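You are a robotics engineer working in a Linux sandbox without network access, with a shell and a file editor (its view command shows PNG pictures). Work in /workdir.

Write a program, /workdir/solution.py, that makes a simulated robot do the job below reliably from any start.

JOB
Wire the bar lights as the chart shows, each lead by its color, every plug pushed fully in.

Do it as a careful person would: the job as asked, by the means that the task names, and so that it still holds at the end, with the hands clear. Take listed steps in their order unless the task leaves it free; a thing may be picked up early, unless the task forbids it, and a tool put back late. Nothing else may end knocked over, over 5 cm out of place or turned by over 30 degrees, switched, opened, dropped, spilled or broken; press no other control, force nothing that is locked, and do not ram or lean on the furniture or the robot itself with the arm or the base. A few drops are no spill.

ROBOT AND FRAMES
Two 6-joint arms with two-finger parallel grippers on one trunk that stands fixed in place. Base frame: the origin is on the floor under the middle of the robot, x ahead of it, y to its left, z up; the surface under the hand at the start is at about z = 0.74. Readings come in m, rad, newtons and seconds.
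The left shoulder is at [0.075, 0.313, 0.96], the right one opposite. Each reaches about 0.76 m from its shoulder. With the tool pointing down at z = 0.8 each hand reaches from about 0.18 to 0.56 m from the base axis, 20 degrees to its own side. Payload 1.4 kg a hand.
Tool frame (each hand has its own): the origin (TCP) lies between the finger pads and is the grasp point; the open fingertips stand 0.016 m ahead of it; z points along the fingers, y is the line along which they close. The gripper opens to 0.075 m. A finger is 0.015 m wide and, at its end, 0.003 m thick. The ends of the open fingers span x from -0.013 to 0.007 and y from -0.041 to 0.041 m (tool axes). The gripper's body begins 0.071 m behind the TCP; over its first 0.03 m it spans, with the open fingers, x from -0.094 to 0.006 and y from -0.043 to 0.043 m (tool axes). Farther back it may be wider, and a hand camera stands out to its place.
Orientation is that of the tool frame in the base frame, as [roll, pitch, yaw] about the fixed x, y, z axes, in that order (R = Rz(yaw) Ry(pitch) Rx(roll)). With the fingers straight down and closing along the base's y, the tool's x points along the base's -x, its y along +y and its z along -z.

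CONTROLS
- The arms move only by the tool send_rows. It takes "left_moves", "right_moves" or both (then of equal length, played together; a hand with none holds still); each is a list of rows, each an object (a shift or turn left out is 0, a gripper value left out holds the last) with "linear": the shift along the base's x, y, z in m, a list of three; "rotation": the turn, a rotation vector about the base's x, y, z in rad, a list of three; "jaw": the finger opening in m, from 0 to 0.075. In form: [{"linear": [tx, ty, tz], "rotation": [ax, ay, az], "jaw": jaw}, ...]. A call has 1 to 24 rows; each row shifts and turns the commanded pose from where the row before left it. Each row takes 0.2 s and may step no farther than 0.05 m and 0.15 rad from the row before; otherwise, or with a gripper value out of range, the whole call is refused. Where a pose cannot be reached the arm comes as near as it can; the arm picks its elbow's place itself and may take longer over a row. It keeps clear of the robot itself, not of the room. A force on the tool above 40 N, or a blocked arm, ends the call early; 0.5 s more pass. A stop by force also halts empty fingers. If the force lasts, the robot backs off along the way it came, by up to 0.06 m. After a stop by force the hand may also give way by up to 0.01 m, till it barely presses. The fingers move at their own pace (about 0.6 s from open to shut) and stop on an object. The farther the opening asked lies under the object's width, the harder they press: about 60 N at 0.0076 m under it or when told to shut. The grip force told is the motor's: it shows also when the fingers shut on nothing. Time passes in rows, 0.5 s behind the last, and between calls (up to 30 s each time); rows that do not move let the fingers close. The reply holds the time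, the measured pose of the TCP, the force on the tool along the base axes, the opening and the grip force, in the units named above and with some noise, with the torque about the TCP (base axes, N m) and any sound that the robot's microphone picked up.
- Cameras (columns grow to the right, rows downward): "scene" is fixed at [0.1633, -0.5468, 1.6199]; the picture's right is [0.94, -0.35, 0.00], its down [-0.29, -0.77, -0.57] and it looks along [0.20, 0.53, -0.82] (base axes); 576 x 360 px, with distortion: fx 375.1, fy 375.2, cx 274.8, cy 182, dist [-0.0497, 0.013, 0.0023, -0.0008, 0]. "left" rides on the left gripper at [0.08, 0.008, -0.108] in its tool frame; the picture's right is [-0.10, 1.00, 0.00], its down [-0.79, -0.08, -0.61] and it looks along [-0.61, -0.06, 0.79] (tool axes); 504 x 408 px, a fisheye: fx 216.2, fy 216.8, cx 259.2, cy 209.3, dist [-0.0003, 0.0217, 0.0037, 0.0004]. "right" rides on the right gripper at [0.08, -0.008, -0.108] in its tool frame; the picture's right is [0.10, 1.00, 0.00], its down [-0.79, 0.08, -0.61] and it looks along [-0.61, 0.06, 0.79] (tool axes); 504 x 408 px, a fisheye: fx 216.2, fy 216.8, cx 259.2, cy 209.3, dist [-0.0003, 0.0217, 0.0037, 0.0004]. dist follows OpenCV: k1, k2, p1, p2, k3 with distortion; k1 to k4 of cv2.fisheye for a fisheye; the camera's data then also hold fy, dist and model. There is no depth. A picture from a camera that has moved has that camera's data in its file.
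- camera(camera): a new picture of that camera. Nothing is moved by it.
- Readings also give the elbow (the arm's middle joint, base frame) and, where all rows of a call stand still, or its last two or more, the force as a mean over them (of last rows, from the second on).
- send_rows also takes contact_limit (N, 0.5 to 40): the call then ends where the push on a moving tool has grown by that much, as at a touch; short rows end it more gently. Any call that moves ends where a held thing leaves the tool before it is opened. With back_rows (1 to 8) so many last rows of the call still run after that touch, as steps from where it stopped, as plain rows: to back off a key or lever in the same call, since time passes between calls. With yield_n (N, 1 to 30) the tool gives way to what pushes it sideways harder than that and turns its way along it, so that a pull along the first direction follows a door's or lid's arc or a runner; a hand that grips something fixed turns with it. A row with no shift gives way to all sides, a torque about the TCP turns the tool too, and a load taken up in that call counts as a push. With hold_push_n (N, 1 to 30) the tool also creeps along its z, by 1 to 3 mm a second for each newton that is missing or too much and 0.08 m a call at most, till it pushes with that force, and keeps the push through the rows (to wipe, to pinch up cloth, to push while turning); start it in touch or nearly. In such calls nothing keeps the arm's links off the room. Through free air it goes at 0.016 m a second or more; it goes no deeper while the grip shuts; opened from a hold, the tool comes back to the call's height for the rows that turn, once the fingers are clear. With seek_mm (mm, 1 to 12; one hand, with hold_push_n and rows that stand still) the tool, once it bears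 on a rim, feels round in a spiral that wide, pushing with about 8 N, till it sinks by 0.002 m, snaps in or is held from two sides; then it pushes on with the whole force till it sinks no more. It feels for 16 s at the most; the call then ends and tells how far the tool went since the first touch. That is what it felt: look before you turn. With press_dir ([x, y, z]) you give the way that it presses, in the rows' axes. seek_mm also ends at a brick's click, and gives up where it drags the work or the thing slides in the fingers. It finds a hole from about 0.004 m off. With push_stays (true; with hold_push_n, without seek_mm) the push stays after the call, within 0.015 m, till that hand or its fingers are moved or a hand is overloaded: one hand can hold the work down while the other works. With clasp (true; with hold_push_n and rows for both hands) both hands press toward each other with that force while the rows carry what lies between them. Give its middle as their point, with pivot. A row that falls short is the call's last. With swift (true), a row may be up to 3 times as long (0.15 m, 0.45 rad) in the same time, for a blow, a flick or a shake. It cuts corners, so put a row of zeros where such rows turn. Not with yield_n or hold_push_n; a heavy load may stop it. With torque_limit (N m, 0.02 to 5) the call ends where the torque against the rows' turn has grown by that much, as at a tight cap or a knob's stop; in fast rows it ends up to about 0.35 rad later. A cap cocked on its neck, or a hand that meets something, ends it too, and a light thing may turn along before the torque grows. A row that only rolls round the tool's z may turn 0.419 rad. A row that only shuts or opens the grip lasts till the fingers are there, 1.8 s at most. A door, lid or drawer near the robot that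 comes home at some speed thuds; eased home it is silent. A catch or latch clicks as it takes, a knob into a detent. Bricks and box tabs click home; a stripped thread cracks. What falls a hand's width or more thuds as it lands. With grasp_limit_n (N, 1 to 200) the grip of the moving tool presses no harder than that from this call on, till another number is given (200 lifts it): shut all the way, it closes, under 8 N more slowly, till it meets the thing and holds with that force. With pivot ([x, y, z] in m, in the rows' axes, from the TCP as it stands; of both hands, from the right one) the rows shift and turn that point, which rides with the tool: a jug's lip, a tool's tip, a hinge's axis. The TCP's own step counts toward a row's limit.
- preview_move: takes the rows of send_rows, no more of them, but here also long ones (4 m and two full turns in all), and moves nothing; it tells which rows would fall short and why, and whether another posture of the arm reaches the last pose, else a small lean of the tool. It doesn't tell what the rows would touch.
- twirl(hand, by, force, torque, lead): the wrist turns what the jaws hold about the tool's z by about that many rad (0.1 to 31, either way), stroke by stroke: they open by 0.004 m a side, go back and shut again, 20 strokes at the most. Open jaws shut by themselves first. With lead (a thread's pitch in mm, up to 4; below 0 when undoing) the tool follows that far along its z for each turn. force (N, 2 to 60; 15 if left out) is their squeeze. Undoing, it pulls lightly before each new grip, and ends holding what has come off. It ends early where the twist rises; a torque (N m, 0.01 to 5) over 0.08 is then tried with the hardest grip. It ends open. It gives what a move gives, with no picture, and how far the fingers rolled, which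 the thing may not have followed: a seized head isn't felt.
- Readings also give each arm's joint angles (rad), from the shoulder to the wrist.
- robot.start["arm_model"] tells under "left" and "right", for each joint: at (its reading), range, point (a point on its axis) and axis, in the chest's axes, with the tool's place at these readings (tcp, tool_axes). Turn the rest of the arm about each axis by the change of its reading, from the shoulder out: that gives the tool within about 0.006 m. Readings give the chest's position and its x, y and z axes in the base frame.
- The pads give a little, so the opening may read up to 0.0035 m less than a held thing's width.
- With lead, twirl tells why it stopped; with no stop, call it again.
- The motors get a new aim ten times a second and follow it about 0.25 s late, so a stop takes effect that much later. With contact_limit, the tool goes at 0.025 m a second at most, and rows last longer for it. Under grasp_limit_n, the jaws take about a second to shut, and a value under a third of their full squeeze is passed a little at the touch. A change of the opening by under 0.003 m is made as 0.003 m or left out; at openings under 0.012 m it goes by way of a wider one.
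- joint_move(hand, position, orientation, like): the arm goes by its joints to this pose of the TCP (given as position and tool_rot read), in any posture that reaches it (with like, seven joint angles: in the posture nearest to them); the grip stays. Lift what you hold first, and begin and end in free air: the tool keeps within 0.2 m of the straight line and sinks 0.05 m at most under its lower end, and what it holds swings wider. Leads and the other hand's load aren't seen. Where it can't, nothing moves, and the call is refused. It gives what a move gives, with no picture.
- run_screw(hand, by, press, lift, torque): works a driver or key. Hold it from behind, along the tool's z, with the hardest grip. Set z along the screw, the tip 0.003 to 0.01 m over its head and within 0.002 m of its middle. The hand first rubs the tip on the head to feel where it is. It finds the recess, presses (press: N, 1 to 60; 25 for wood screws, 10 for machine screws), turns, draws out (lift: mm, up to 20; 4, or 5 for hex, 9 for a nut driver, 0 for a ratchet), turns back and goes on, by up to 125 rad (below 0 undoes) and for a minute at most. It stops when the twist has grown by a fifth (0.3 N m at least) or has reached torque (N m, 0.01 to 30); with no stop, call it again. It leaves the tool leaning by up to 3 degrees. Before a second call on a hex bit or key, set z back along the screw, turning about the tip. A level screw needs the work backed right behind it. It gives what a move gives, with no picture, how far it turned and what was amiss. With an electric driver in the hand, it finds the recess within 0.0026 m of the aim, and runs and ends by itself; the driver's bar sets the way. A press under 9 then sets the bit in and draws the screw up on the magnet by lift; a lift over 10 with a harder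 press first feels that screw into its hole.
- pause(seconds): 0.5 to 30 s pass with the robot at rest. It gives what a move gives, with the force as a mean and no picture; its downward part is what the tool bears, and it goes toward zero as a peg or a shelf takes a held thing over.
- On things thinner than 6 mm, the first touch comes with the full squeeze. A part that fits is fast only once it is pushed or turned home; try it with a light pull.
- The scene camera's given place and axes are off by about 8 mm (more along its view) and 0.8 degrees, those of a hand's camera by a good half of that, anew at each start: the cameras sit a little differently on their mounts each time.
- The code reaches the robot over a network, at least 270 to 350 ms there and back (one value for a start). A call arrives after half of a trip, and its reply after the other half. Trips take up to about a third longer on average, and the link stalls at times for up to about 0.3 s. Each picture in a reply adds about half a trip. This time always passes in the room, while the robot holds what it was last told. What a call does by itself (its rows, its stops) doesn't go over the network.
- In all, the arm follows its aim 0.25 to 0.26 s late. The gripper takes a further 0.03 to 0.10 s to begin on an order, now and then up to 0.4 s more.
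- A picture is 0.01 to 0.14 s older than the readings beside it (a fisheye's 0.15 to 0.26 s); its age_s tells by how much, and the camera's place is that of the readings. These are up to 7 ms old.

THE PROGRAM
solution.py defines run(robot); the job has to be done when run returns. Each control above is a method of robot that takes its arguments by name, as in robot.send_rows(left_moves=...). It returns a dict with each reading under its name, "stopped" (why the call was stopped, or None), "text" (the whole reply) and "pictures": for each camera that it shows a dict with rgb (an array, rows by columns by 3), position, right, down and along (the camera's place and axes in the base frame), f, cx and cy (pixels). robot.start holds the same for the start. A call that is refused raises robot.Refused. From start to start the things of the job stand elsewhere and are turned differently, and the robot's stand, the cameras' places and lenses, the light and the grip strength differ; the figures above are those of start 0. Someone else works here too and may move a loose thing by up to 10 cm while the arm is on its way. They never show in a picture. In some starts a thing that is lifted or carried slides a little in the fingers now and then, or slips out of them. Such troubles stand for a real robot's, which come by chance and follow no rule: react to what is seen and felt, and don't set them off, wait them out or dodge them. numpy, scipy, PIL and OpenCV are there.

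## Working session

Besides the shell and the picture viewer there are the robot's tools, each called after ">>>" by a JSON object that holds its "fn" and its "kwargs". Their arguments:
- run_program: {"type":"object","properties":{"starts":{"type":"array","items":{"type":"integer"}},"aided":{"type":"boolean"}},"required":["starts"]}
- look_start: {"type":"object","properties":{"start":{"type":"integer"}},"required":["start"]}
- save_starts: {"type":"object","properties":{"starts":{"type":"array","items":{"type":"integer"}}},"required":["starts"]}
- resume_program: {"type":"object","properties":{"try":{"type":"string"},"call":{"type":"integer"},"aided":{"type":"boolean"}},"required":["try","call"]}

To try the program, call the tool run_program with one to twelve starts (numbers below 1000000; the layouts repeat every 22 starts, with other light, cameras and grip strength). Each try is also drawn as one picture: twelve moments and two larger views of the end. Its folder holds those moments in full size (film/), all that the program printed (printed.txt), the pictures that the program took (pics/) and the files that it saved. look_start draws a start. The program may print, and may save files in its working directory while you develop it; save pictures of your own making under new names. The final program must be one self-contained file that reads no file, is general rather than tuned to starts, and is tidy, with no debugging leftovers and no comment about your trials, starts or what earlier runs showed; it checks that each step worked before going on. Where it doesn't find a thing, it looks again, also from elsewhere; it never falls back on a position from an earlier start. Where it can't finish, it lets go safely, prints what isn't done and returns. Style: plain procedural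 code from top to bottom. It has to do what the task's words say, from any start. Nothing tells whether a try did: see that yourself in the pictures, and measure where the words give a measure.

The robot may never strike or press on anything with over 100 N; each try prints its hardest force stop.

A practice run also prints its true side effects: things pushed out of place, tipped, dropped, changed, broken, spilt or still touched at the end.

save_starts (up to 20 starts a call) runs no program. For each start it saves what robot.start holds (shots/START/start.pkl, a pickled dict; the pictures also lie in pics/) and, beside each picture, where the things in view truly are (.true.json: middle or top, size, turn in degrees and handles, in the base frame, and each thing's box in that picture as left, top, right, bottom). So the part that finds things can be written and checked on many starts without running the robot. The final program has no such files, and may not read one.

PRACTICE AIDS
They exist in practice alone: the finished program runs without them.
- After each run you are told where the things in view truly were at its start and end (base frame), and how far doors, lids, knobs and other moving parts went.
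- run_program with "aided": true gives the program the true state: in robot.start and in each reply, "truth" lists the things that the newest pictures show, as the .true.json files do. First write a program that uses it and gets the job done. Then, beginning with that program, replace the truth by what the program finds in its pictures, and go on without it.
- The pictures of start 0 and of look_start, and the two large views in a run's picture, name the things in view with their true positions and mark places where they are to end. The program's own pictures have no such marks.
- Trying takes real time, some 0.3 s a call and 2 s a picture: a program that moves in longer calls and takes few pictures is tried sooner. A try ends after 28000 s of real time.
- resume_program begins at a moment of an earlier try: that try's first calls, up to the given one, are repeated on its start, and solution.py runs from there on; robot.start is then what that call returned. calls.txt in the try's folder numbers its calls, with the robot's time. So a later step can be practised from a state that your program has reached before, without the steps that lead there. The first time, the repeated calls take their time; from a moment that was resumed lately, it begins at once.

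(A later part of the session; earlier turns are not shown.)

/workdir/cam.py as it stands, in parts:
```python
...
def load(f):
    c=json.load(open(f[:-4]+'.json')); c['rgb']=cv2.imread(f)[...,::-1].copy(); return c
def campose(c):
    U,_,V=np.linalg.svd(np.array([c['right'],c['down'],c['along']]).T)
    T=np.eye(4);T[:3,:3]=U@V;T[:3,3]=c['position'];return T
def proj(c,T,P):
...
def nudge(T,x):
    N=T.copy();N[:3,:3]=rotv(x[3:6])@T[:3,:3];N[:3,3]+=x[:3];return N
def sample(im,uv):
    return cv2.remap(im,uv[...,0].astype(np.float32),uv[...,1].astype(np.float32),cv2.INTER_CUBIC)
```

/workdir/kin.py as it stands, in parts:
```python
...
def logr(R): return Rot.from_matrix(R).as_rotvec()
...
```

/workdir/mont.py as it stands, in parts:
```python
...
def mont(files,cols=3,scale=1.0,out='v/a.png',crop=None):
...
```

View /workdir/v/a.png

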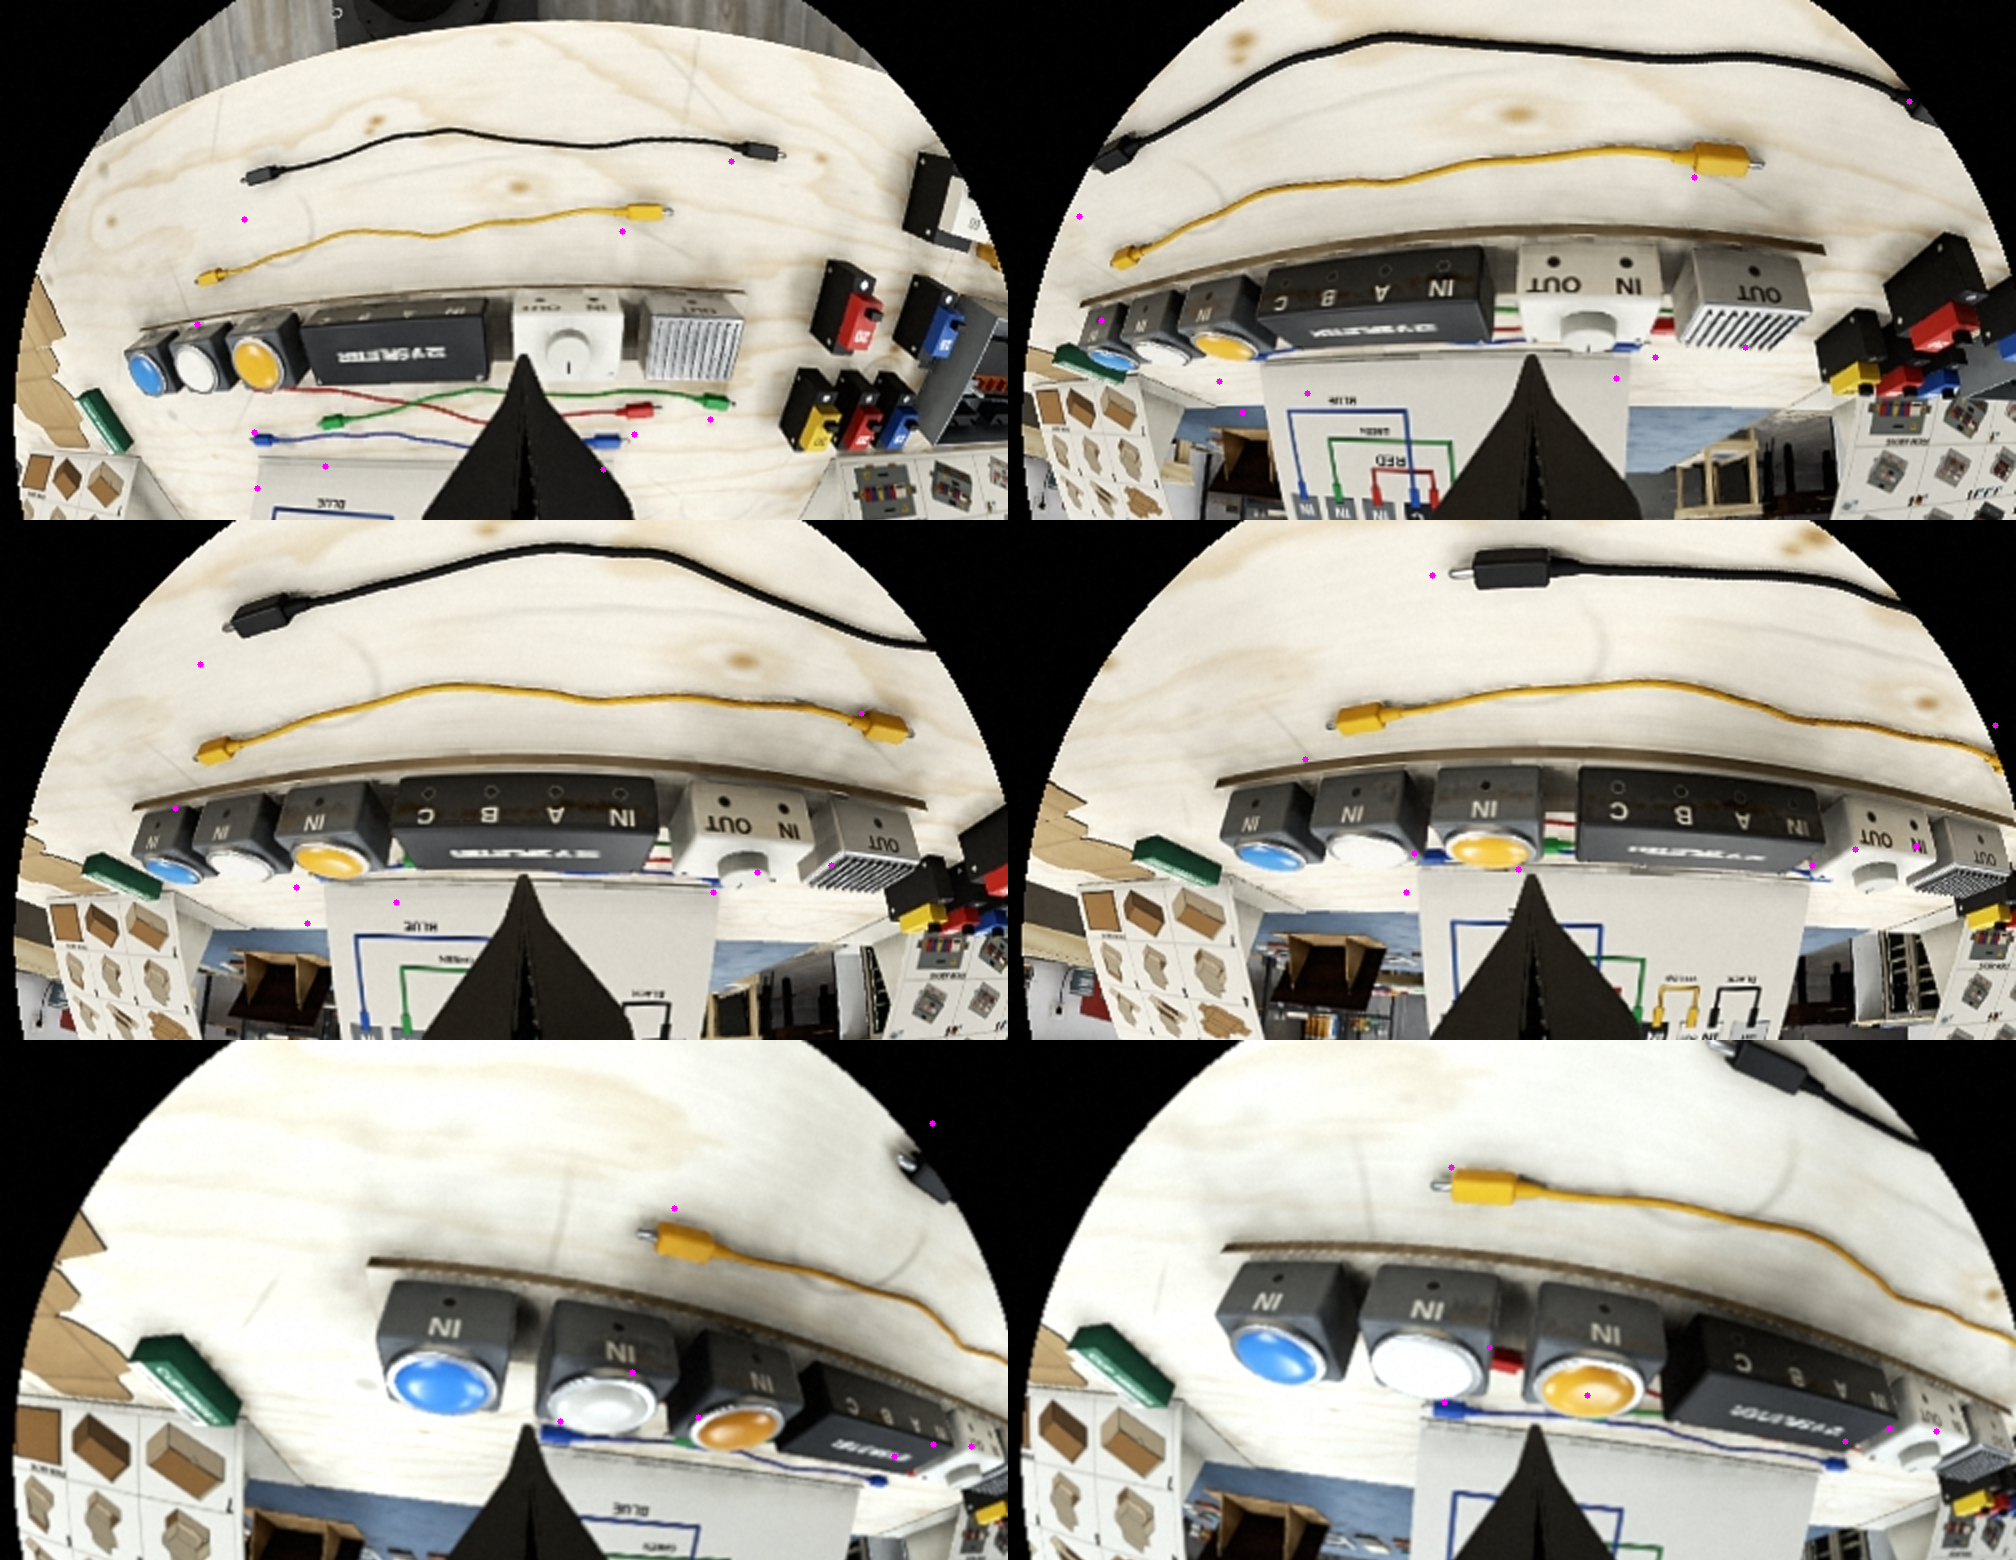

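```bash
cd /workdir; cat > ba0.py <<'EOF'
from cam import *; from mont import mont
from scipy.optimize import least_squares
import pickle
np.set_printoptions(precision=4,suppress=True,linewidth=200)
known=dict(kR=[.343,.001,.746],kL=[.345,.384,.746],yR=[.421,-.087,.746],yL=[.4,.296,.746],gR=[.592,.002,.746],gL=[.572,.383,.746],rL=[.581,.308,.746],bR=[.618,-.103,.746],bL=[.619,.28,.746])
D='runs/005_start0/pics/'
obs={
('006_left',0,0):dict(kR=(260,175),kL=(762,151),yR=(210,277),yL=(645,212),gR=(333,421),gL=(716,402),rL=(640,410),bR=(263,440),bL=(608,441),dO=(540,299),dI=(594,299),dr=(692,301),eR=(140,328),eL=(745,292),LB=(146,376),LW=(196,372),LA=(259,366)),
('015_left',1008,0):dict(kR=(1116,156),yR=(1125,259),yL=(1720,159),dr=(1754,271),dI=(1626,263),dO=(1553,262),sI=(1444,264),sA=(1385,268),sB=(1332,275),sC=(1285,283),am=(1209,296),eR=(1082,303),eL=(1824,250),LA=(1225,346),LB=(1112,358),LW=(1162,353)),
('018_left',0,520):dict(kR=(261,614),yR=(213,750),yL=(886,727),dr=(878,823),dI=(783,808),dO=(724,801),sI=(618,793),sA=(556,791),sB=(492,791),sC=(428,793),am=(319,801),wh=(230,813),bl=(163,825),eR=(134,807),eL=(925,805),LA=(330,861),LW=(238,865),LB=(170,870)),
('020_left',1008,520):dict(kR=(1511,568),yR=(1359,718),dI=(1917,823),dO=(1871,815),dr=(1985,835),sI=(1792,803),sA=(1740,796),sB=(1680,790),sC=(1616,786),am=(1485,784),wh=(1362,789),bl=(1259,799),eR=(1217,783),LA=(1487,851),LW=(1367,853),LB=(1270,857)),
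('039_right',0,1040):dict(yR=(684,1241),bR=(557,1435),bL=(877,1480),bl=(449,1302),wh=(614,1323),am=(755,1353),eR=(370,1262),LB=(441,1387),LW=(602,1405),LA=(738,1427)),
('041_right',1008,1040):dict(yR=(1483,1186),kR=(1771,1068),bR=(1450,1410),bL=(1835,1465),bl=(1278,1278),wh=(1434,1285),am=(1602,1308),sC=(1741,1339),eR=(1225,1248),LB=(1276,1353),LW=(1425,1364),LA=(1588,1389)),
}
names=sorted({n for o in obs.values() for n in o}-set(known))
cams=[load(D+k[0]+'.png') for k in obs]
def unpack(x):
    Ts=[nudge(campose(c),x[6*i:6*i+6]) for i,c in enumerate(cams)]
    P={n:np.array(v)+[0,x[-1]*(1 if n[1]=='L' else -1),0] for n,v in known.items()};P.update({n:x[36+3*i:39+3*i] for i,n in enumerate(names)});return Ts,P
def f(x):
    Ts,P=unpack(x);r=[]
    for (k,o),c,T in zip(obs.items(),cams,Ts):
        for n,u in o.items(): r.append(proj(c,T,P[n])-(np.array(u)-k[1:]-.5)/2)
    return np.r_[np.concatenate(r),x[:36]*10]
x0=np.r_[np.zeros(36),np.tile([.48,.1,.77],len(names)),0]
s=least_squares(f,x0,loss='soft_l1')
print(np.abs(s.fun).mean(),np.abs(s.fun).max(),s.x[-1]);print(s.x[:36].reshape(6,6)*[1e3,1e3,1e3,57.3,57.3,57.3])
Ts,P=unpack(s.x)
for n in sorted(names,key=lambda n:-P[n][1]):print(n,P[n])
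pickle.dump((list(obs),Ts,P),open('ba0.pkl','wb'))
EOF
python3 ba0.py
```

```text
0.345556949392342 1.7632544683141873 0.0006041487199135185
[[-12.5905  -3.5837  -1.5151  -2.9017  -5.7633   3.118 ]
 [ -9.9345  -4.951    8.7582  -4.5669  -4.4496   0.9617]
 [-10.8458  -8.8165   9.08    -5.4131  -3.131    1.2265]
 [-13.4009 -10.0453   9.4501  -5.995   -1.9844   0.7319]
 [ -6.6614 -12.3682   0.4271  -1.0613   1.1501   2.9325]
 [ -8.1307 -13.2564  -0.998   -1.9969   0.2773   2.8867]]
eL [0.4617 0.3893 0.743 ]
dr [0.4635 0.3343 0.7642]
dI [0.464  0.2576 0.7643]
dO [0.465  0.2174 0.7637]
sI [0.4664 0.1553 0.7626]
sA [0.4648 0.1199 0.7635]
sB [0.4653 0.0837 0.7633]
sC [0.4633 0.0478 0.765 ]
LA [ 0.4953 -0.0257  0.7912]
am [ 0.466  -0.0262  0.7627]
wh [ 0.4705 -0.1065  0.7588]
LW [ 0.4954 -0.1065  0.7905]
LB [ 0.4942 -0.1863  0.7912]
bl [ 0.4702 -0.1876  0.7597]
eR [ 0.4631 -0.2297  0.7424]
```

```bash
cd /workdir; cat > rect.py <<'EOF'
from cam import *; from mont import mont
import pickle
keys,Ts,P=pickle.load(open('ba0.pkl','rb'))
D='runs/005_start0/pics/'
cams=[load(D+k[0]+'.png') for k in keys]
s=3000
def grid(im,y0,z0):
    for y in np.arange(-30,50)*.01:
        u=int(round((y0-y)*s)); 
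        cv2.line(im,(u,0),(u,6),(0,0,255),1); 
        if round(y*100)%2==0: cv2.putText(im,str(round(y*100)),(u-8,18),0,.4,(0,0,255),1)
    for z in np.arange(30,90)*.01:
        v=int(round((z0-z)*s)); cv2.line(im,(0,v),(6,v),(0,0,255),1); cv2.putText(im,str(round(z*100)),(8,v+4),0,.4,(0,0,255),1)
    return im
ims=[]
Y,Z=np.meshgrid(.40-np.arange(int(.65*s))/s,.805-np.arange(int(.08*s))/s)
for c,T in list(zip(cams,Ts))[1:4]:
    im=sample(c['rgb'][...,::-1],proj(c,T,np.stack([Y*0+.465,Y,Z],-1)));im=np.uint8(255*(im/255.)**.6)
    ims.append(grid(im,.4,.805))
Y,X=np.meshgrid(.40-np.arange(int(.65*s))/s,.55-np.arange(int(.11*s))/s)
for z in (.746,.79):
    c,T=cams[0],Ts[0]
    im=sample(c['rgb'][...,::-1],proj(c,T,np.stack([X,Y,Y*0+z],-1)));ims.append(grid(im,.4,.55))
mont(ims,1)
EOF
python3 rect.py
```

```text
(no output)
```

View /workdir/v/a.png

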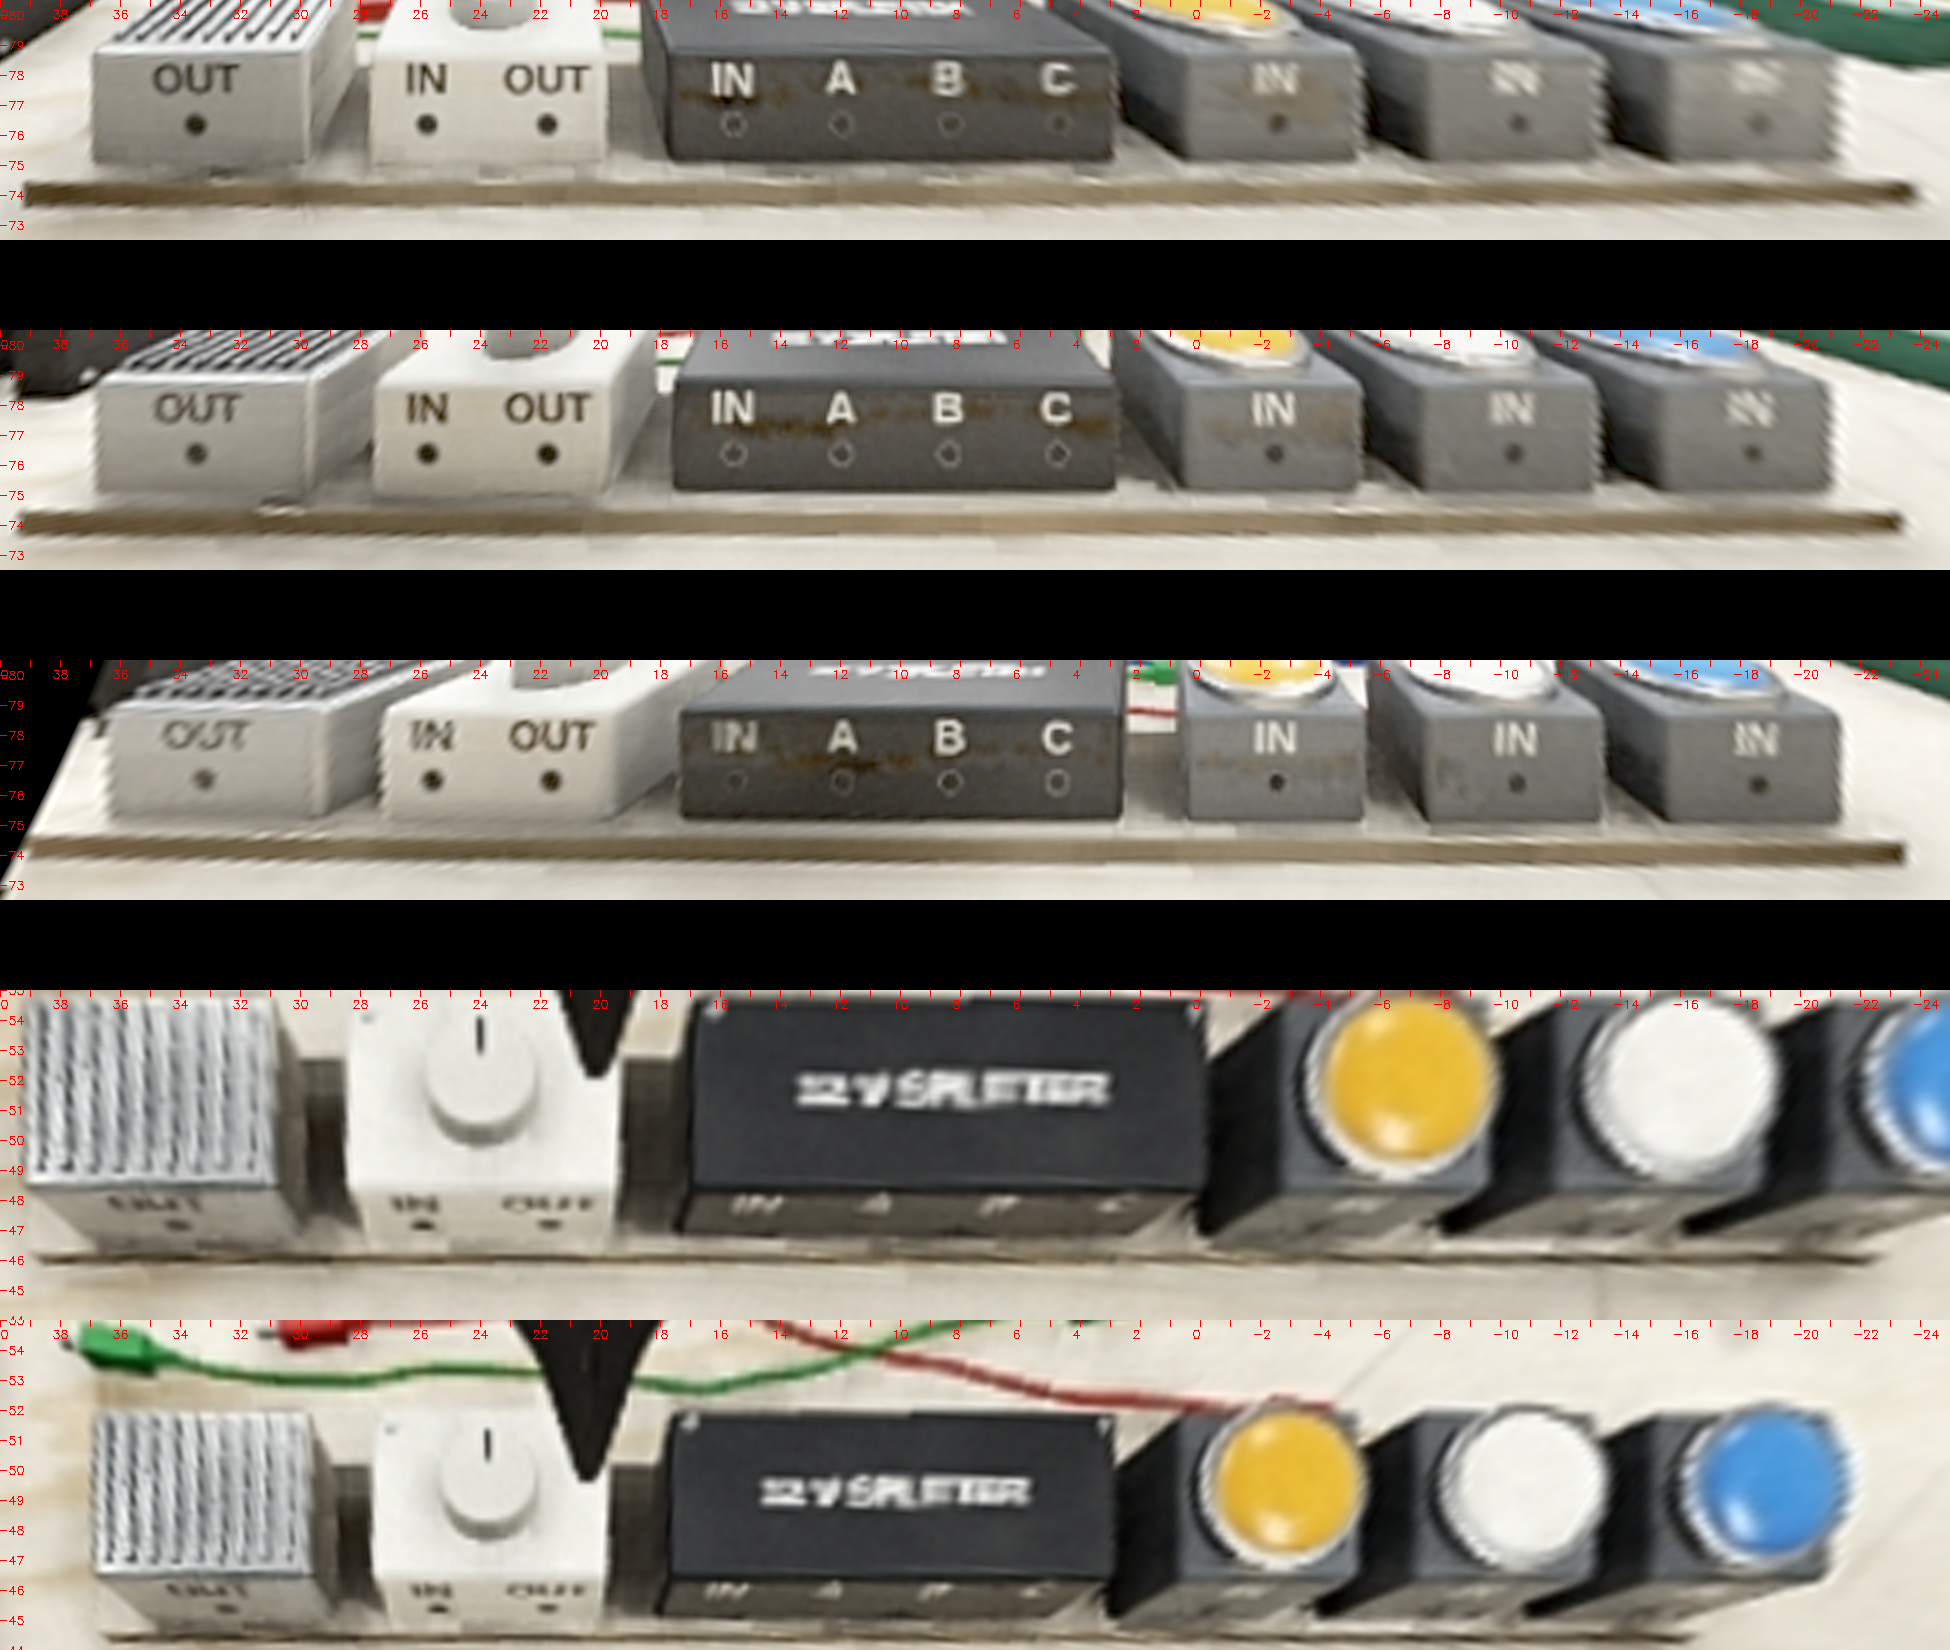

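```bash
cd /workdir; cat > rect2.py <<'EOF'
from cam import *; from mont import mont
import pickle
keys,Ts,P=pickle.load(open('ba0.pkl','rb'))
D='runs/005_start0/pics/'
cams=[load(D+k[0]+'.png') for k in keys]
s=10000
ims=[]
for n,i in [('dr',1),('dI',1),('dO',1),('sI',1),('sA',2),('sB',2),('sC',3),('am',3),('wh',3),('bl',4)]:
    Y,Z=np.meshgrid(P[n][1]+.019-np.arange(380)/s,.795-np.arange(620)/s)
    c,T=cams[i],Ts[i]
    im=sample(c['rgb'][...,::-1],proj(c,T,np.stack([Y*0+.465,Y,Z],-1)));im=np.uint8(255*(im/255.)**.6)
    for k in range(0,380,50): cv2.line(im,(k+40,0),(k+40,10),(0,0,255),1)
    for k in range(0,620,50): cv2.line(im,(0,k),(10,k),(0,0,255),1)
    ims.append(im)
mont(ims,5)
EOF
python3 rect2.py
```

```text
(no output)
```

View /workdir/v/a.png

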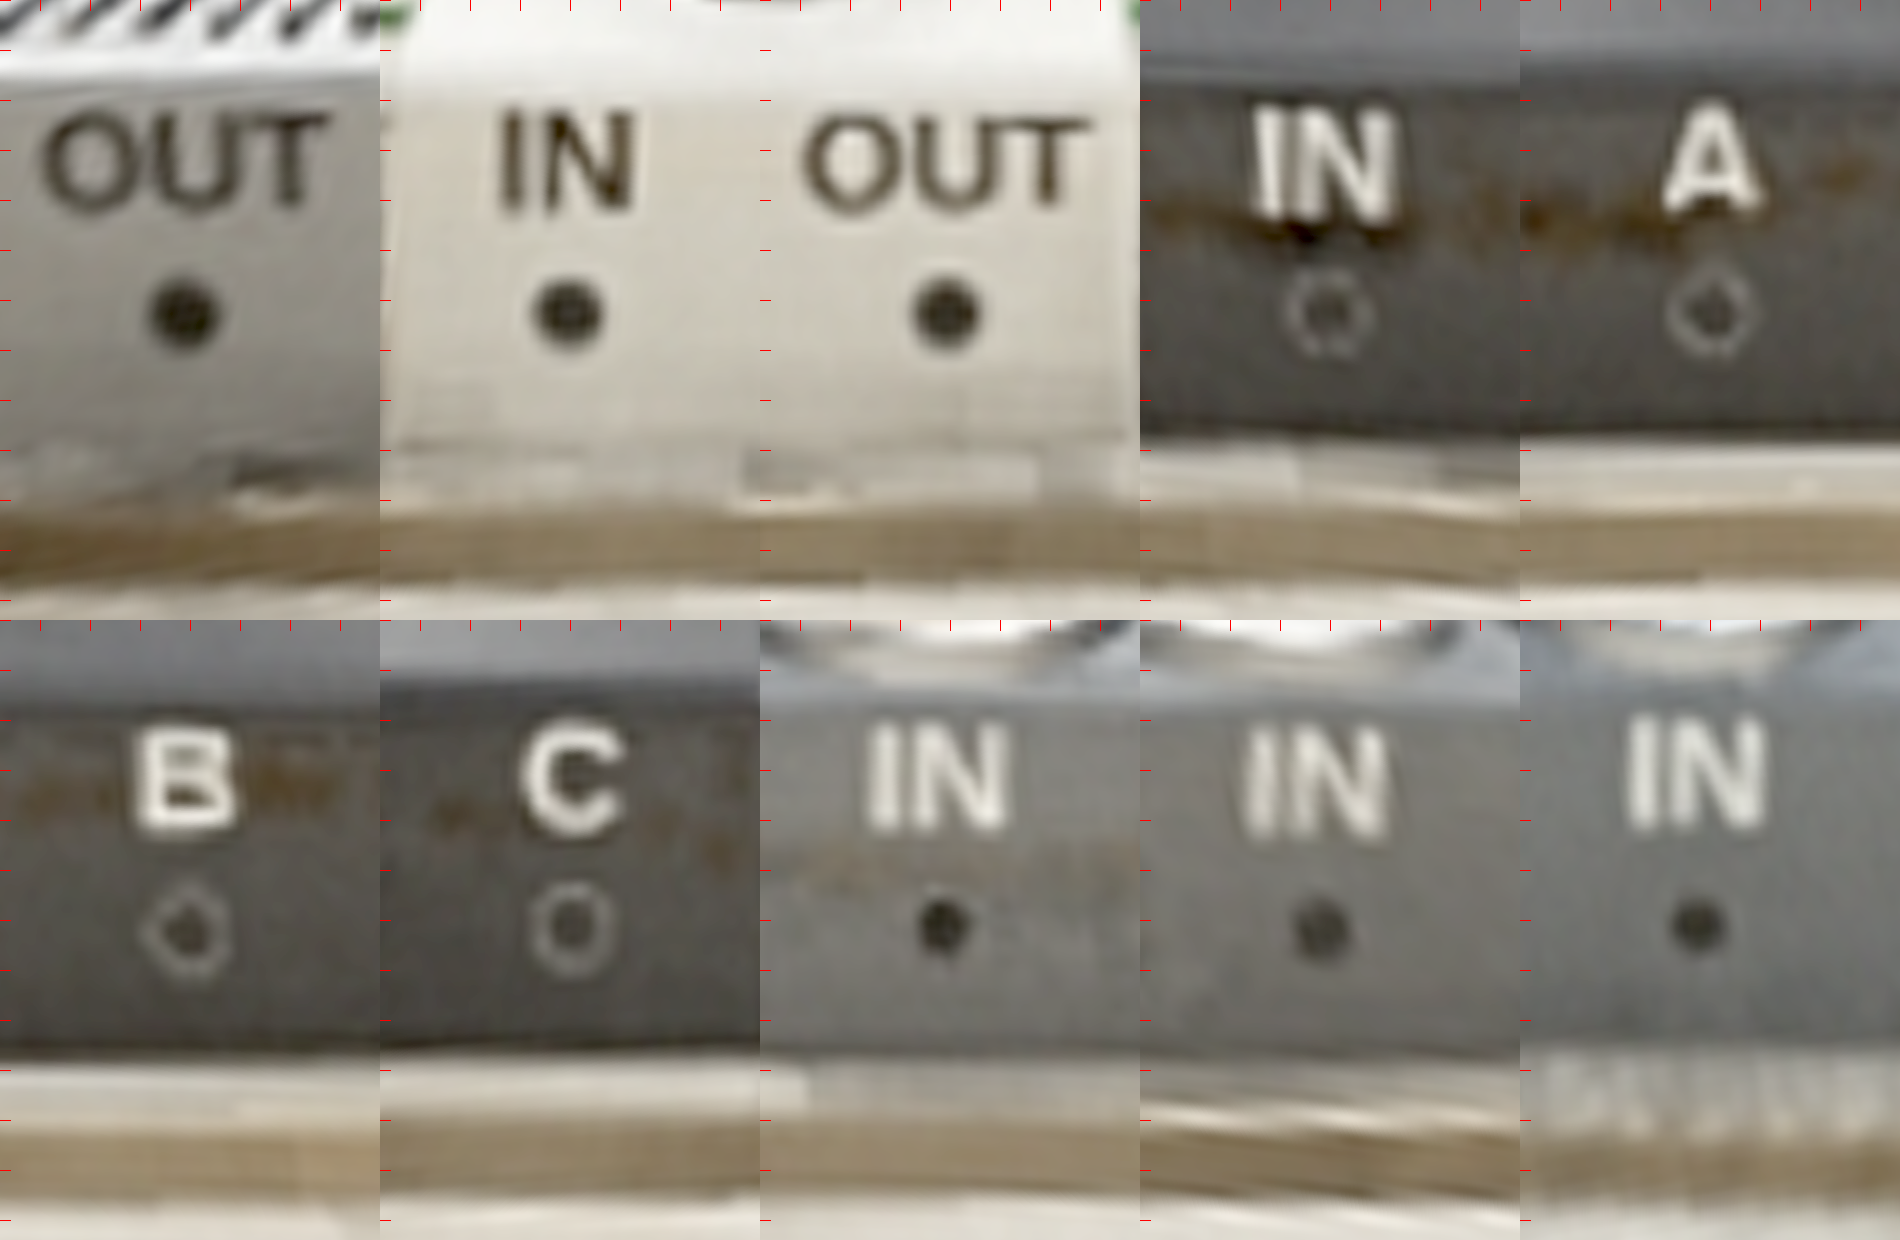

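```bash
cd /workdir; cat > bar.py <<'EOF'
import numpy as np, cv2
from cam import *
MM=0.001
G=dict(dr=.255,dm=.158,sp=.021,am=-.106,wh=-.1865,bl=-.267,hole=.0225,lab=.0375,board=.008,ledge=.008,top=.048,depth=.054,half=.31,textx=.027,ds=.02,ss=.036,lampx=.027,lampz=.052,lampw=.029,spw=.075,tickx=.038,tickz=.06)
def arc(u,v,ru,rv,a,b):
    t=np.radians(np.linspace(a,b,17));return list(zip(u+ru*np.cos(t),v+rv*np.sin(t)))
STROKES={'IN':[[(-5.6,-4.2),(-5.6,4.2)],[(-1.6,-4.2),(-1.6,4.2),(5.4,-4.2),(5.4,4.2)]],
 'OUT':[arc(-9.3,0,4,4.3,0,360),[(-2,4.2)]+arc(1.1,-1.3,3.1,3,180,360)+[(4.2,4.2)],[(7.3,4.2),(13.6,4.2)],[(10.4,4.2),(10.4,-4.2)]],
 'A':[[(-3.7,-4.2),(0,4.3),(3.7,-4.2)],[(-2.5,-1.9),(2.5,-1.9)]],
 'B':[[(-3.2,.2)]+arc(1,2.2,2.1,2,-90,90)+[(-3.2,4.2),(-3.2,-4.2)]+arc(1.2,-2,2.3,2.2,-90,90)],
 'C':[arc(.1,0,3.9,4.3,40,320)]}
def draw(w,h,strokes,pen):
    im=np.zeros((h*8,w*8),np.uint8)
    for s in strokes:
        cv2.polylines(im,[np.int32([((u+w/2)*8,(h/2-v)*8) for u,v in s])],False,255,int(pen*8))
    return cv2.resize(np.float32(im)/255,(w*2,h*2),interpolation=cv2.INTER_AREA)
def sockets(G):
    return [('OUT',G['dr'],-1),('IN',G['dm']+G['ds'],-1),('OUT',G['dm']-G['ds'],-1)]+[(n,G['sp']+(1.5-i)*G['ss'],1) for i,n in enumerate(['IN','A','B','C'])]+[('IN',G[k],1) for k in ('am','wh','bl')]
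def boxes(G):
    B=[([0,y-w,0],[G['depth'],y+w,G['top']]) for y,w in [(G['dr'],.035),(G['dm'],.04),(G['sp'],G['spw']),(G['am'],G['lampw']),(G['wh'],G['lampw']),(G['bl'],G['lampw'])]]
    return np.array(B+[([-G['ledge'],-G['half'],0],[G['depth']+G['ledge'],G['half'],G['board']])])
X,Y,Z=np.eye(3)
def marks(G):
    """name, centre, right, up, pattern (2 px/mm), is line"""
    M=[]
    for i,(n,y,s) in enumerate(sockets(G)):
        M.append((f'label{i}',np.array([0,y,G['lab']]),-Y,Z,s*draw({'IN':22,'OUT':34}.get(n,18),15,STROKES[n],2),False))
        if 3<=i<=6: t=draw(14,14,[arc(0,0,3.6,3.6,0,360)],1.3)-0.3*draw(14,14,[[(0,0),(0,0)]],5.5)
        else: t=-draw(14,14,[[(0,0),(0,0)]],6)
        M.append((f'hole{i}',np.array([0,y,G['hole']]),-Y,Z,t,False))
    for y in np.arange(-.29,.3,.029):
        M.append(('strip',np.array([-G['ledge'],y,G['board']/2]),-Y,Z,-draw(16,16,[[(-20,0),(20,0)]],8),True))
    step=draw(16,10,[[(-20,-10),(20,-10)]],20)
    for y in [G['sp']+d for d in (-.054,-.018,.018,.054)]+[G[k] for k in ('am','wh','bl')]:
        M.append(('foot',np.array([0,y,G['board']]),-Y,Z,step[2:-2],True))
    for d in (-.054,-.018,.018,.054):
        M.append(('rear',np.array([G['depth'],G['sp']+d,G['top']]),-Y,X,-step,True))
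    M.append(('text',np.array([G['textx'],G['sp'],G['top']]),-Y,X,draw(104,24,[[(-40,0),(40,0)]],9),False))
    for k in ('am','bl'):
        M.append(('lamp',np.array([G['lampx'],G[k],G['lampz']]),-Y,X,draw(58,58,[[(0,0),(0,0)]],46)*(1 if k=='am' else -1),False))
    return M
def hidden(eye,P,B):
    d=P-eye
    with np.errstate(divide='ignore',invalid='ignore'):
        a=(B[:,0]+.001-eye)/d[...,None,:];b=(B[:,1]-.001-eye)/d[...,None,:]
    t0=np.minimum(a,b).max(-1);t1=np.maximum(a,b).min(-1)
    return ((t0<t1)&(t0<1)&(t0>0)).any(-1)
def channels(c):
    if 'grey' not in c:
        f=np.float32(c['rgb'])/255
        c['grey']=f.mean(2);c['warm']=(f[...,0]-f[...,2])/(f[...,0]+f[...,2]+.1)
    return c['grey'],c['warm']
def inview(c,uv,m=3):
    h,w=c['rgb'].shape[:2]
    return (uv[...,0]>m)&(uv[...,0]<w-m)&(uv[...,1]>m)&(uv[...,1]<h-m)&(np.hypot(uv[...,0]-c['cx'],uv[...,1]-c['cy'])<243)
def peak(a,b,c): return 0.5*(a-c)/min(a-2*b+c,-1e-9)
def match(c,T,M,B,px):
    grey,warm=channels(c);out=[]
    for k,(name,C,U,V,t,line) in enumerate(M):
        h,w=t.shape
        pts=C+np.array([[0,0],[1,0],[0,1],[-w/5,0],[w/5,0],[0,-h/5],[0,h/5]])@np.array([U,V])*MM
        uv=proj(c,T,pts)
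        view=T[:3,3]-C
        if np.cross(U,V)@view/np.linalg.norm(view)<.2 or not inview(c,uv).all() or hidden(T[:3,3],pts[[0,3,4]],B).any(): continue
        Jm=(uv[1:3]-uv[0]).T;Ji=np.linalg.inv(Jm);foot=np.linalg.norm(Ji,axis=1)
        if name[:4] in('labe','hole') and foot.max()>4.2: continue
        ru,rv=np.int32(np.clip(2*px*foot,3,50));ru*=not line
        u,v=np.meshgrid((np.arange(w+2*ru)-(w-1)/2-ru)/2,-(np.arange(h+2*rv)-(h-1)/2-rv)/2)
        patch=sample(warm if name=='lamp' else grey,proj(c,T,C+(u[...,None]*U+v[...,None]*V)*MM))
        tb=cv2.GaussianBlur(t,(0,0),1.6*foot[0],sigmaY=1.6*foot[1],borderType=cv2.BORDER_REPLICATE)
        s=cv2.matchTemplate(patch,tb,cv2.TM_CCOEFF_NORMED)
        i,j=np.unravel_index(s.argmax(),s.shape)
        if s[i,j]<(.8 if line else .65) or i in(0,2*rv) or (not line and j in(0,2*ru)):continue
        dv=-(i-rv+peak(*s[i-1:i+2,j]))/2;du=0 if line else (j-ru+peak(*s[i,j-1:j+2]))/2
        W=np.eye(2)
        if line: W=np.array([Ji[1]/foot[1],[0,0]])
        W=W*{'labe':1,'hole':.8,'stri':.4,'foot':.5,'rear':.5,'text':.5,'lamp':.25}[name[:4]]
        out.append((k,C,proj(c,T,C+(du*U+dv*V)*MM),W,s[i,j]))
    return out
def solve(c,T,T0,out,prior,scale):
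    P=np.array([o[1] for o in out]);uv=np.array([o[2] for o in out]);W=np.array([o[3] for o in out])
    def res(T): return np.einsum('nij,nj->ni',W,proj(c,T,P)-uv)
    for it in range(8):
        r=res(T);Jm=np.stack([(res(nudge(T,e*1e-5))-r).ravel()/1e-5 for e in np.eye(6)],1)
        w=np.repeat(1/(1+(r**2).sum(1)/scale**2),2)/.2**2
        d=np.r_[T[:3,3]-T0[:3,3],logr(T[:3,:3]@T0[:3,:3].T)]
        H=Jm.T@(w[:,None]*Jm)
        T=nudge(T,-np.linalg.solve(H+np.diag(prior**-2.),Jm.T@(w*r.ravel())+d/prior**2))
    return T,np.linalg.norm(res(T),axis=1),H
def refine(c,T,M,B,radii=(8,4,2.5)):
    T0=T
    for px in radii:
        out=match(c,T,M,B,px)
        if len(out)<6:return None
        T,r,H=solve(c,T,T0,out,np.array([.02]*3+[.06]*3),px/6)
    good=[o for o,e in zip(out,r) if e<.7]
    return T,good,r,H
def swatches(G):
    P=[];V=[]
    for y in np.arange(-.33,.331,.01):
        unit=[i for i,b in enumerate(boxes(G)[:6]) if b[0,1]+.003<y<b[1,1]-.003]
        P+=[[-.02,y,0]];V+=[(.85,0)]
        if abs(y)<.305: P+=[[-.008,y,.004]];V+=[(.4,.1)]
        for i in unit:
            P+=[[0,y,.014],[0,y,.028]];V+=[([.55,.75,.15,.3,.3,.3][i],0)]*2
            for x in (.008,.02,.034,.046):
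                lamp=i>2 and np.hypot(x-.027,y-[G['am'],G['wh'],G['bl']][i-3])<.022
                P+=[[x,y,.052 if lamp else .048]];V+=[[(.6,.6),(.85,0),(.55,-.5)][i-3] if lamp else ([.6,.85,.2,.45,.45,.45][i],0)]
    return np.array(P),np.array(V)
def score(c,Ts,P,V,ims):
    Q=np.einsum('knj,kji->kni',P[None]-Ts[:,None,:3,3],Ts[:,:3,:3])
    uv=proj(c,np.eye(4),Q);ok=inview(c,uv)*1.
    if 'free' in c: ok*=sample(c['free'],uv)>.5
    tot=0;n=ok.sum(1,keepdims=True)+1
    for k,im in enumerate(ims):
        a=sample(im,uv);b=V[None,:,k]
        a=(a-(a*ok).sum(1,keepdims=True)/n)*ok;b=(b-(b*ok).sum(1,keepdims=True)/n)*ok
        tot=tot+(1,.5)[k]*(a*b).sum(1)/np.sqrt((a*a).sum(1)*(b*b).sum(1)+1)
    return tot*np.sqrt(n[:,0]/len(P))
def coarse(c,T,P,V,spread,rng):
    from scipy.spatial.transform import Rotation as Rot
    ims=[cv2.GaussianBlur(i,(0,0),1.5) for i in channels(c)]
    mean=np.zeros(6);cov=np.diag(spread**2)
    for it in range(14):
        x=rng.multivariate_normal(mean,cov,500 if it<2 else 200)
        Ts=np.tile(T,(len(x),1,1));Ts[:,:3,3]+=x[:,:3];Ts[:,:3,:3]=Rot.from_rotvec(x[:,3:]).as_matrix()@T[:3,:3]
        s=score(c,Ts,P,V,ims)-.004*((x/spread)**2).sum(1)
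        e=x[np.argsort(-s)[:20]];mean=e.mean(0);cov=.75*np.cov(e.T)*1.3+.25*cov
    return nudge(T,mean),s.max()
def overlay(c,T,G,good=(),z=2):
    im=cv2.resize(c['rgb'][...,::-1],None,fx=z,fy=z,interpolation=cv2.INTER_CUBIC)
    for b in boxes(G):
        for ax in range(3):
            for i in range(2):
                for j in range(2):
                    p=np.zeros((30,3));p[:,ax]=np.linspace(b[0,ax],b[1,ax],30);p[:,(ax+1)%3]=b[i,(ax+1)%3];p[:,(ax+2)%3]=b[j,(ax+2)%3]
                    for u in proj(c,T,p[~hidden(T[:3,3],p,boxes(G))]): cv2.circle(im,tuple(np.int32(np.round((u+.5)*z-.5))),0,(255,0,255),-1)
    for o in good: cv2.circle(im,tuple(np.int32(np.round((o[2]+.5)*z-.5))),2,(0,255,0),-1)
    return im
EOF
cat > t2.py <<'EOF'
from bar import *; from mont import mont
import glob,time,pickle
np.set_printoptions(precision=1,suppress=True,linewidth=200)
M=marks(G);B=boxes(G);P,V=swatches(G);rng=np.random.default_rng(0)
ims=[];R=[]
for f in sorted(glob.glob('runs/004_start0/pics/*t.png')+glob.glob('runs/005_start*/pics/*t.png')):
    if '000_' in f: continue
    c=load(f);T0=campose(c);T0[:3,3]-=[.467,.08,.74];t=time.time()
    T,s=coarse(c,T0,P,V,np.array([.008]*3+[.06]*3),rng)
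    r=refine(c,T,M,B)
    if r is None: print(f,round(s,2),'none');continue
    T,good,e,H=r
    nl=sum(M[o[0]][0].startswith('label') for o in good)
    print(f[5:],round(s,2),len(e),len(good),nl,'rms %.2f'%np.sqrt(np.mean(e[e<.7]**2)),(T-T0)[:3,3]*1e3,np.degrees(logr(T[:3,:3]@T0[:3,:3].T)),'%.1fs'%(time.time()-t))
    if nl>=3: R.append((f,T))
    ims.append(overlay(c,T,G,good)[100:560])
pickle.dump(R,open('poses.pkl','wb'))
mont(ims[1:32:4],2)
EOF
python3 t2.py
```

```text
004_start0/pics/002_left.png 1.27 40 39 7 rms 0.26 [13.5 -6.  18.2] [-2.6 -0.7  3.3] 0.5s
004_start0/pics/004_left.png 1.25 41 37 8 rms 0.29 [ 6.7 -3.5 11.1] [-3.1 -1.3  2.6] 0.4s
004_start0/pics/007_left.png 1.15 36 30 7 rms 0.28 [ 0.3 -4.1  9.5] [-2.8 -1.7  2.9] 0.4s
004_start0/pics/009_left.png 1.02 32 26 7 rms 0.32 [-0.8 -5.1  8.3] [-3.8 -1.4  3. ] 0.4s
004_start0/pics/012_left.png 1.12 34 27 6 rms 0.23 [ 0.9 -5.4 11.2] [-4.4  0.6  2.9] 0.4s
004_start0/pics/014_left.png 1.09 38 36 8 rms 0.30 [-7.  -8.5  9.2] [-5.2 -1.6  2. ] 0.4s
004_start0/pics/016_left.png 1.01 39 39 8 rms 0.29 [-5.3 -8.  10. ] [-4.5 -2.3  1.9] 0.4s
004_start0/pics/019_left.png 0.98 39 38 7 rms 0.36 [-10.1  -4.7   0.5] [-3.5 -6.4  1.8] 0.4s
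004_start0/pics/021_left.png 1.23 47 45 9 rms 0.36 [-4.4 -4.2  8.8] [-3.5 -3.7  1.8] 0.5s
004_start0/pics/024_right.png 1.13 32 29 6 rms 0.27 [ 18.  -11.6  18. ] [-0.2  4.5  2.9] 0.4s
004_start0/pics/026_right.png 0.91 27 24 6 rms 0.23 [  6.3 -11.8  13.6] [-0.4  4.3  2.9] 0.5s
004_start0/pics/028_right.png 1.19 33 33 8 rms 0.31 [ -3.3 -12.    5.1] [-1.6  2.1  2.7] 0.4s
runs/004_start0/pics/031_right.png 1.04 none
004_start0/pics/034_right.png 0.95 11 10 3 rms 0.27 [ 15.  -15.9  11.1] [-3.9  2.6  0.9] 0.4s
005_start0/pics/003_left.png 1.13 42 42 7 rms 0.30 [11.8 -4.5 14.9] [-3.  -1.2  3. ] 0.5s
005_start0/pics/006_left.png 1.35 38 34 5 rms 0.29 [19.9 -3.5 11.9] [-2.6  0.3  3.4] 0.4s
005_start0/pics/008_left.png 1.35 40 37 5 rms 0.31 [18.2 -5.2 12. ] [-2.6  0.4  3.4] 0.4s
005_start0/pics/010_left.png 1.06 31 29 6 rms 0.24 [-4.9  4.5 13.4] [-1.  -3.9  1.4] 0.4s
005_start0/pics/013_left.png 1.2 40 40 8 rms 0.27 [-10.7  -1.2   4.6] [-2.8 -6.3  1.1] 0.4s
005_start0/pics/015_left.png 1.26 48 48 9 rms 0.30 [-9.2 -5.5  7.4] [-4.4 -4.6  1. ] 0.4s
005_start0/pics/018_left.png 1.19 51 50 10 rms 0.28 [-10.3  -9.1   8.7] [-5.4 -3.   1.2] 0.5s
005_start0/pics/020_left.png 1.13 50 47 10 rms 0.24 [-10.6 -11.8  12.2] [-6.  -0.9  1. ] 0.5s
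005_start0/pics/022_left.png 0.96 35 35 6 rms 0.32 [-16.7  -8.1   1.7] [-6.  -2.4  0.9] 0.4s
runs/005_start0/pics/025_left.png 0.37 none
runs/005_start0/pics/027_left.png 0.24 none
005_start0/pics/030_left.png 1.23 6 6 0 rms 0.17 [ 0.9  5.  11. ] [-0.8 -2.2  2.5] 0.4s
005_start0/pics/032_left.png 1.27 6 6 0 rms 0.08 [-2.8  8.4 10.3] [-1.2 -1.5  3.3] 0.4s
005_start0/pics/036_right.png 1.31 37 32 7 rms 0.25 [20.  -9.1 20.6] [-0.6  4.9  2.7] 0.4s
005_start0/pics/039_right.png 1.2 34 26 7 rms 0.24 [ -2.4 -10.4   5.6] [-1.8  3.3  2.7] 0.4s
005_start0/pics/041_right.png 1.26 44 38 9 rms 0.33 [  0.2 -12.8   5.9] [-2.   3.5  2.5] 0.4s
005_start0/pics/043_right.png 1.2 47 42 10 rms 0.33 [ -0.8 -13.3   3.4] [-2.4  3.   2.4] 0.5s
005_start0/pics/046_right.png 1.19 9 9 3 rms 0.32 [ -3.  -12.    2.2] [-1.5  3.2  3.1] 0.4s
005_start0/pics/048_right.png 1.2 6 6 0 rms 0.08 [-11.  -12.7  -0.6] [-0.8  0.2  3.1] 0.3s
005_start22/pics/003_left.png 1.21 46 44 8 rms 0.29 [ 5.1 -3.9  8.2] [-2.2 -1.   2.8] 0.5s
005_start22/pics/006_left.png 1.36 35 34 5 rms 0.29 [11.2 -4.2  5.8] [-1.9  0.5  3.2] 0.4s
005_start22/pics/008_left.png 1.36 37 35 5 rms 0.25 [ 9.8 -4.6  5.9] [-1.9  0.5  3.1] 0.4s
005_start22/pics/010_left.png 1.03 27 26 6 rms 0.28 [-12.5   4.8   3.8] [-0.  -4.6  1.8] 0.4s
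005_start22/pics/013_left.png 1.18 37 37 8 rms 0.29 [-13.3  -0.3  -5.8] [-2.1 -6.5  1.3] 0.4s
005_start22/pics/015_left.png 1.26 46 46 9 rms 0.30 [-12.9  -5.1  -5.1] [-3.7 -5.4  1.2] 0.4s
005_start22/pics/018_left.png 1.2 44 44 10 rms 0.27 [-14.7  -9.2  -5.3] [-4.7 -4.3  1.2] 0.4s
005_start22/pics/020_left.png 1.16 52 52 10 rms 0.26 [-15.  -12.7  -2.9] [-5.5 -2.4  1.2] 0.4s
005_start22/pics/022_left.png 1.0 39 39 6 rms 0.25 [-15.7  -8.   -4.6] [-5.2 -1.8  1. ] 0.4s
runs/005_start22/pics/025_left.png 0.38 none
runs/005_start22/pics/027_left.png 0.21 none
005_start22/pics/030_left.png 1.22 7 7 0 rms 0.25 [-6.8  9.2  7.4] [ 0.2 -1.9  2.4] 0.4s
005_start22/pics/032_left.png 1.27 7 6 0 rms 0.13 [-5.2 11.9  5.4] [-0.3 -1.1  3. ] 0.4s
005_start22/pics/036_right.png 1.29 36 31 7 rms 0.22 [32.6 -8.  14.2] [-0.4  5.3  3. ] 0.4s
005_start22/pics/039_right.png 1.19 36 28 7 rms 0.23 [11.2 -9.3  5.9] [-1.7  4.   3. ] 0.4s
005_start22/pics/041_right.png 1.27 41 32 8 rms 0.27 [ 13.5 -10.7   5.8] [-2.   3.9  2.8] 0.4s
005_start22/pics/043_right.png 1.23 48 39 10 rms 0.35 [ 12.8 -11.7   5. ] [-2.3  3.5  2.8] 0.4s
005_start22/pics/046_right.png 1.17 7 7 0 rms 0.04 [ -0.5 -10.4  -6.5] [-1.7  1.7  3. ] 0.4s
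005_start22/pics/048_right.png 1.17 7 7 0 rms 0.05 [  0.3 -10.3  -2.6] [-1.1  0.6  3.1] 0.4s
```

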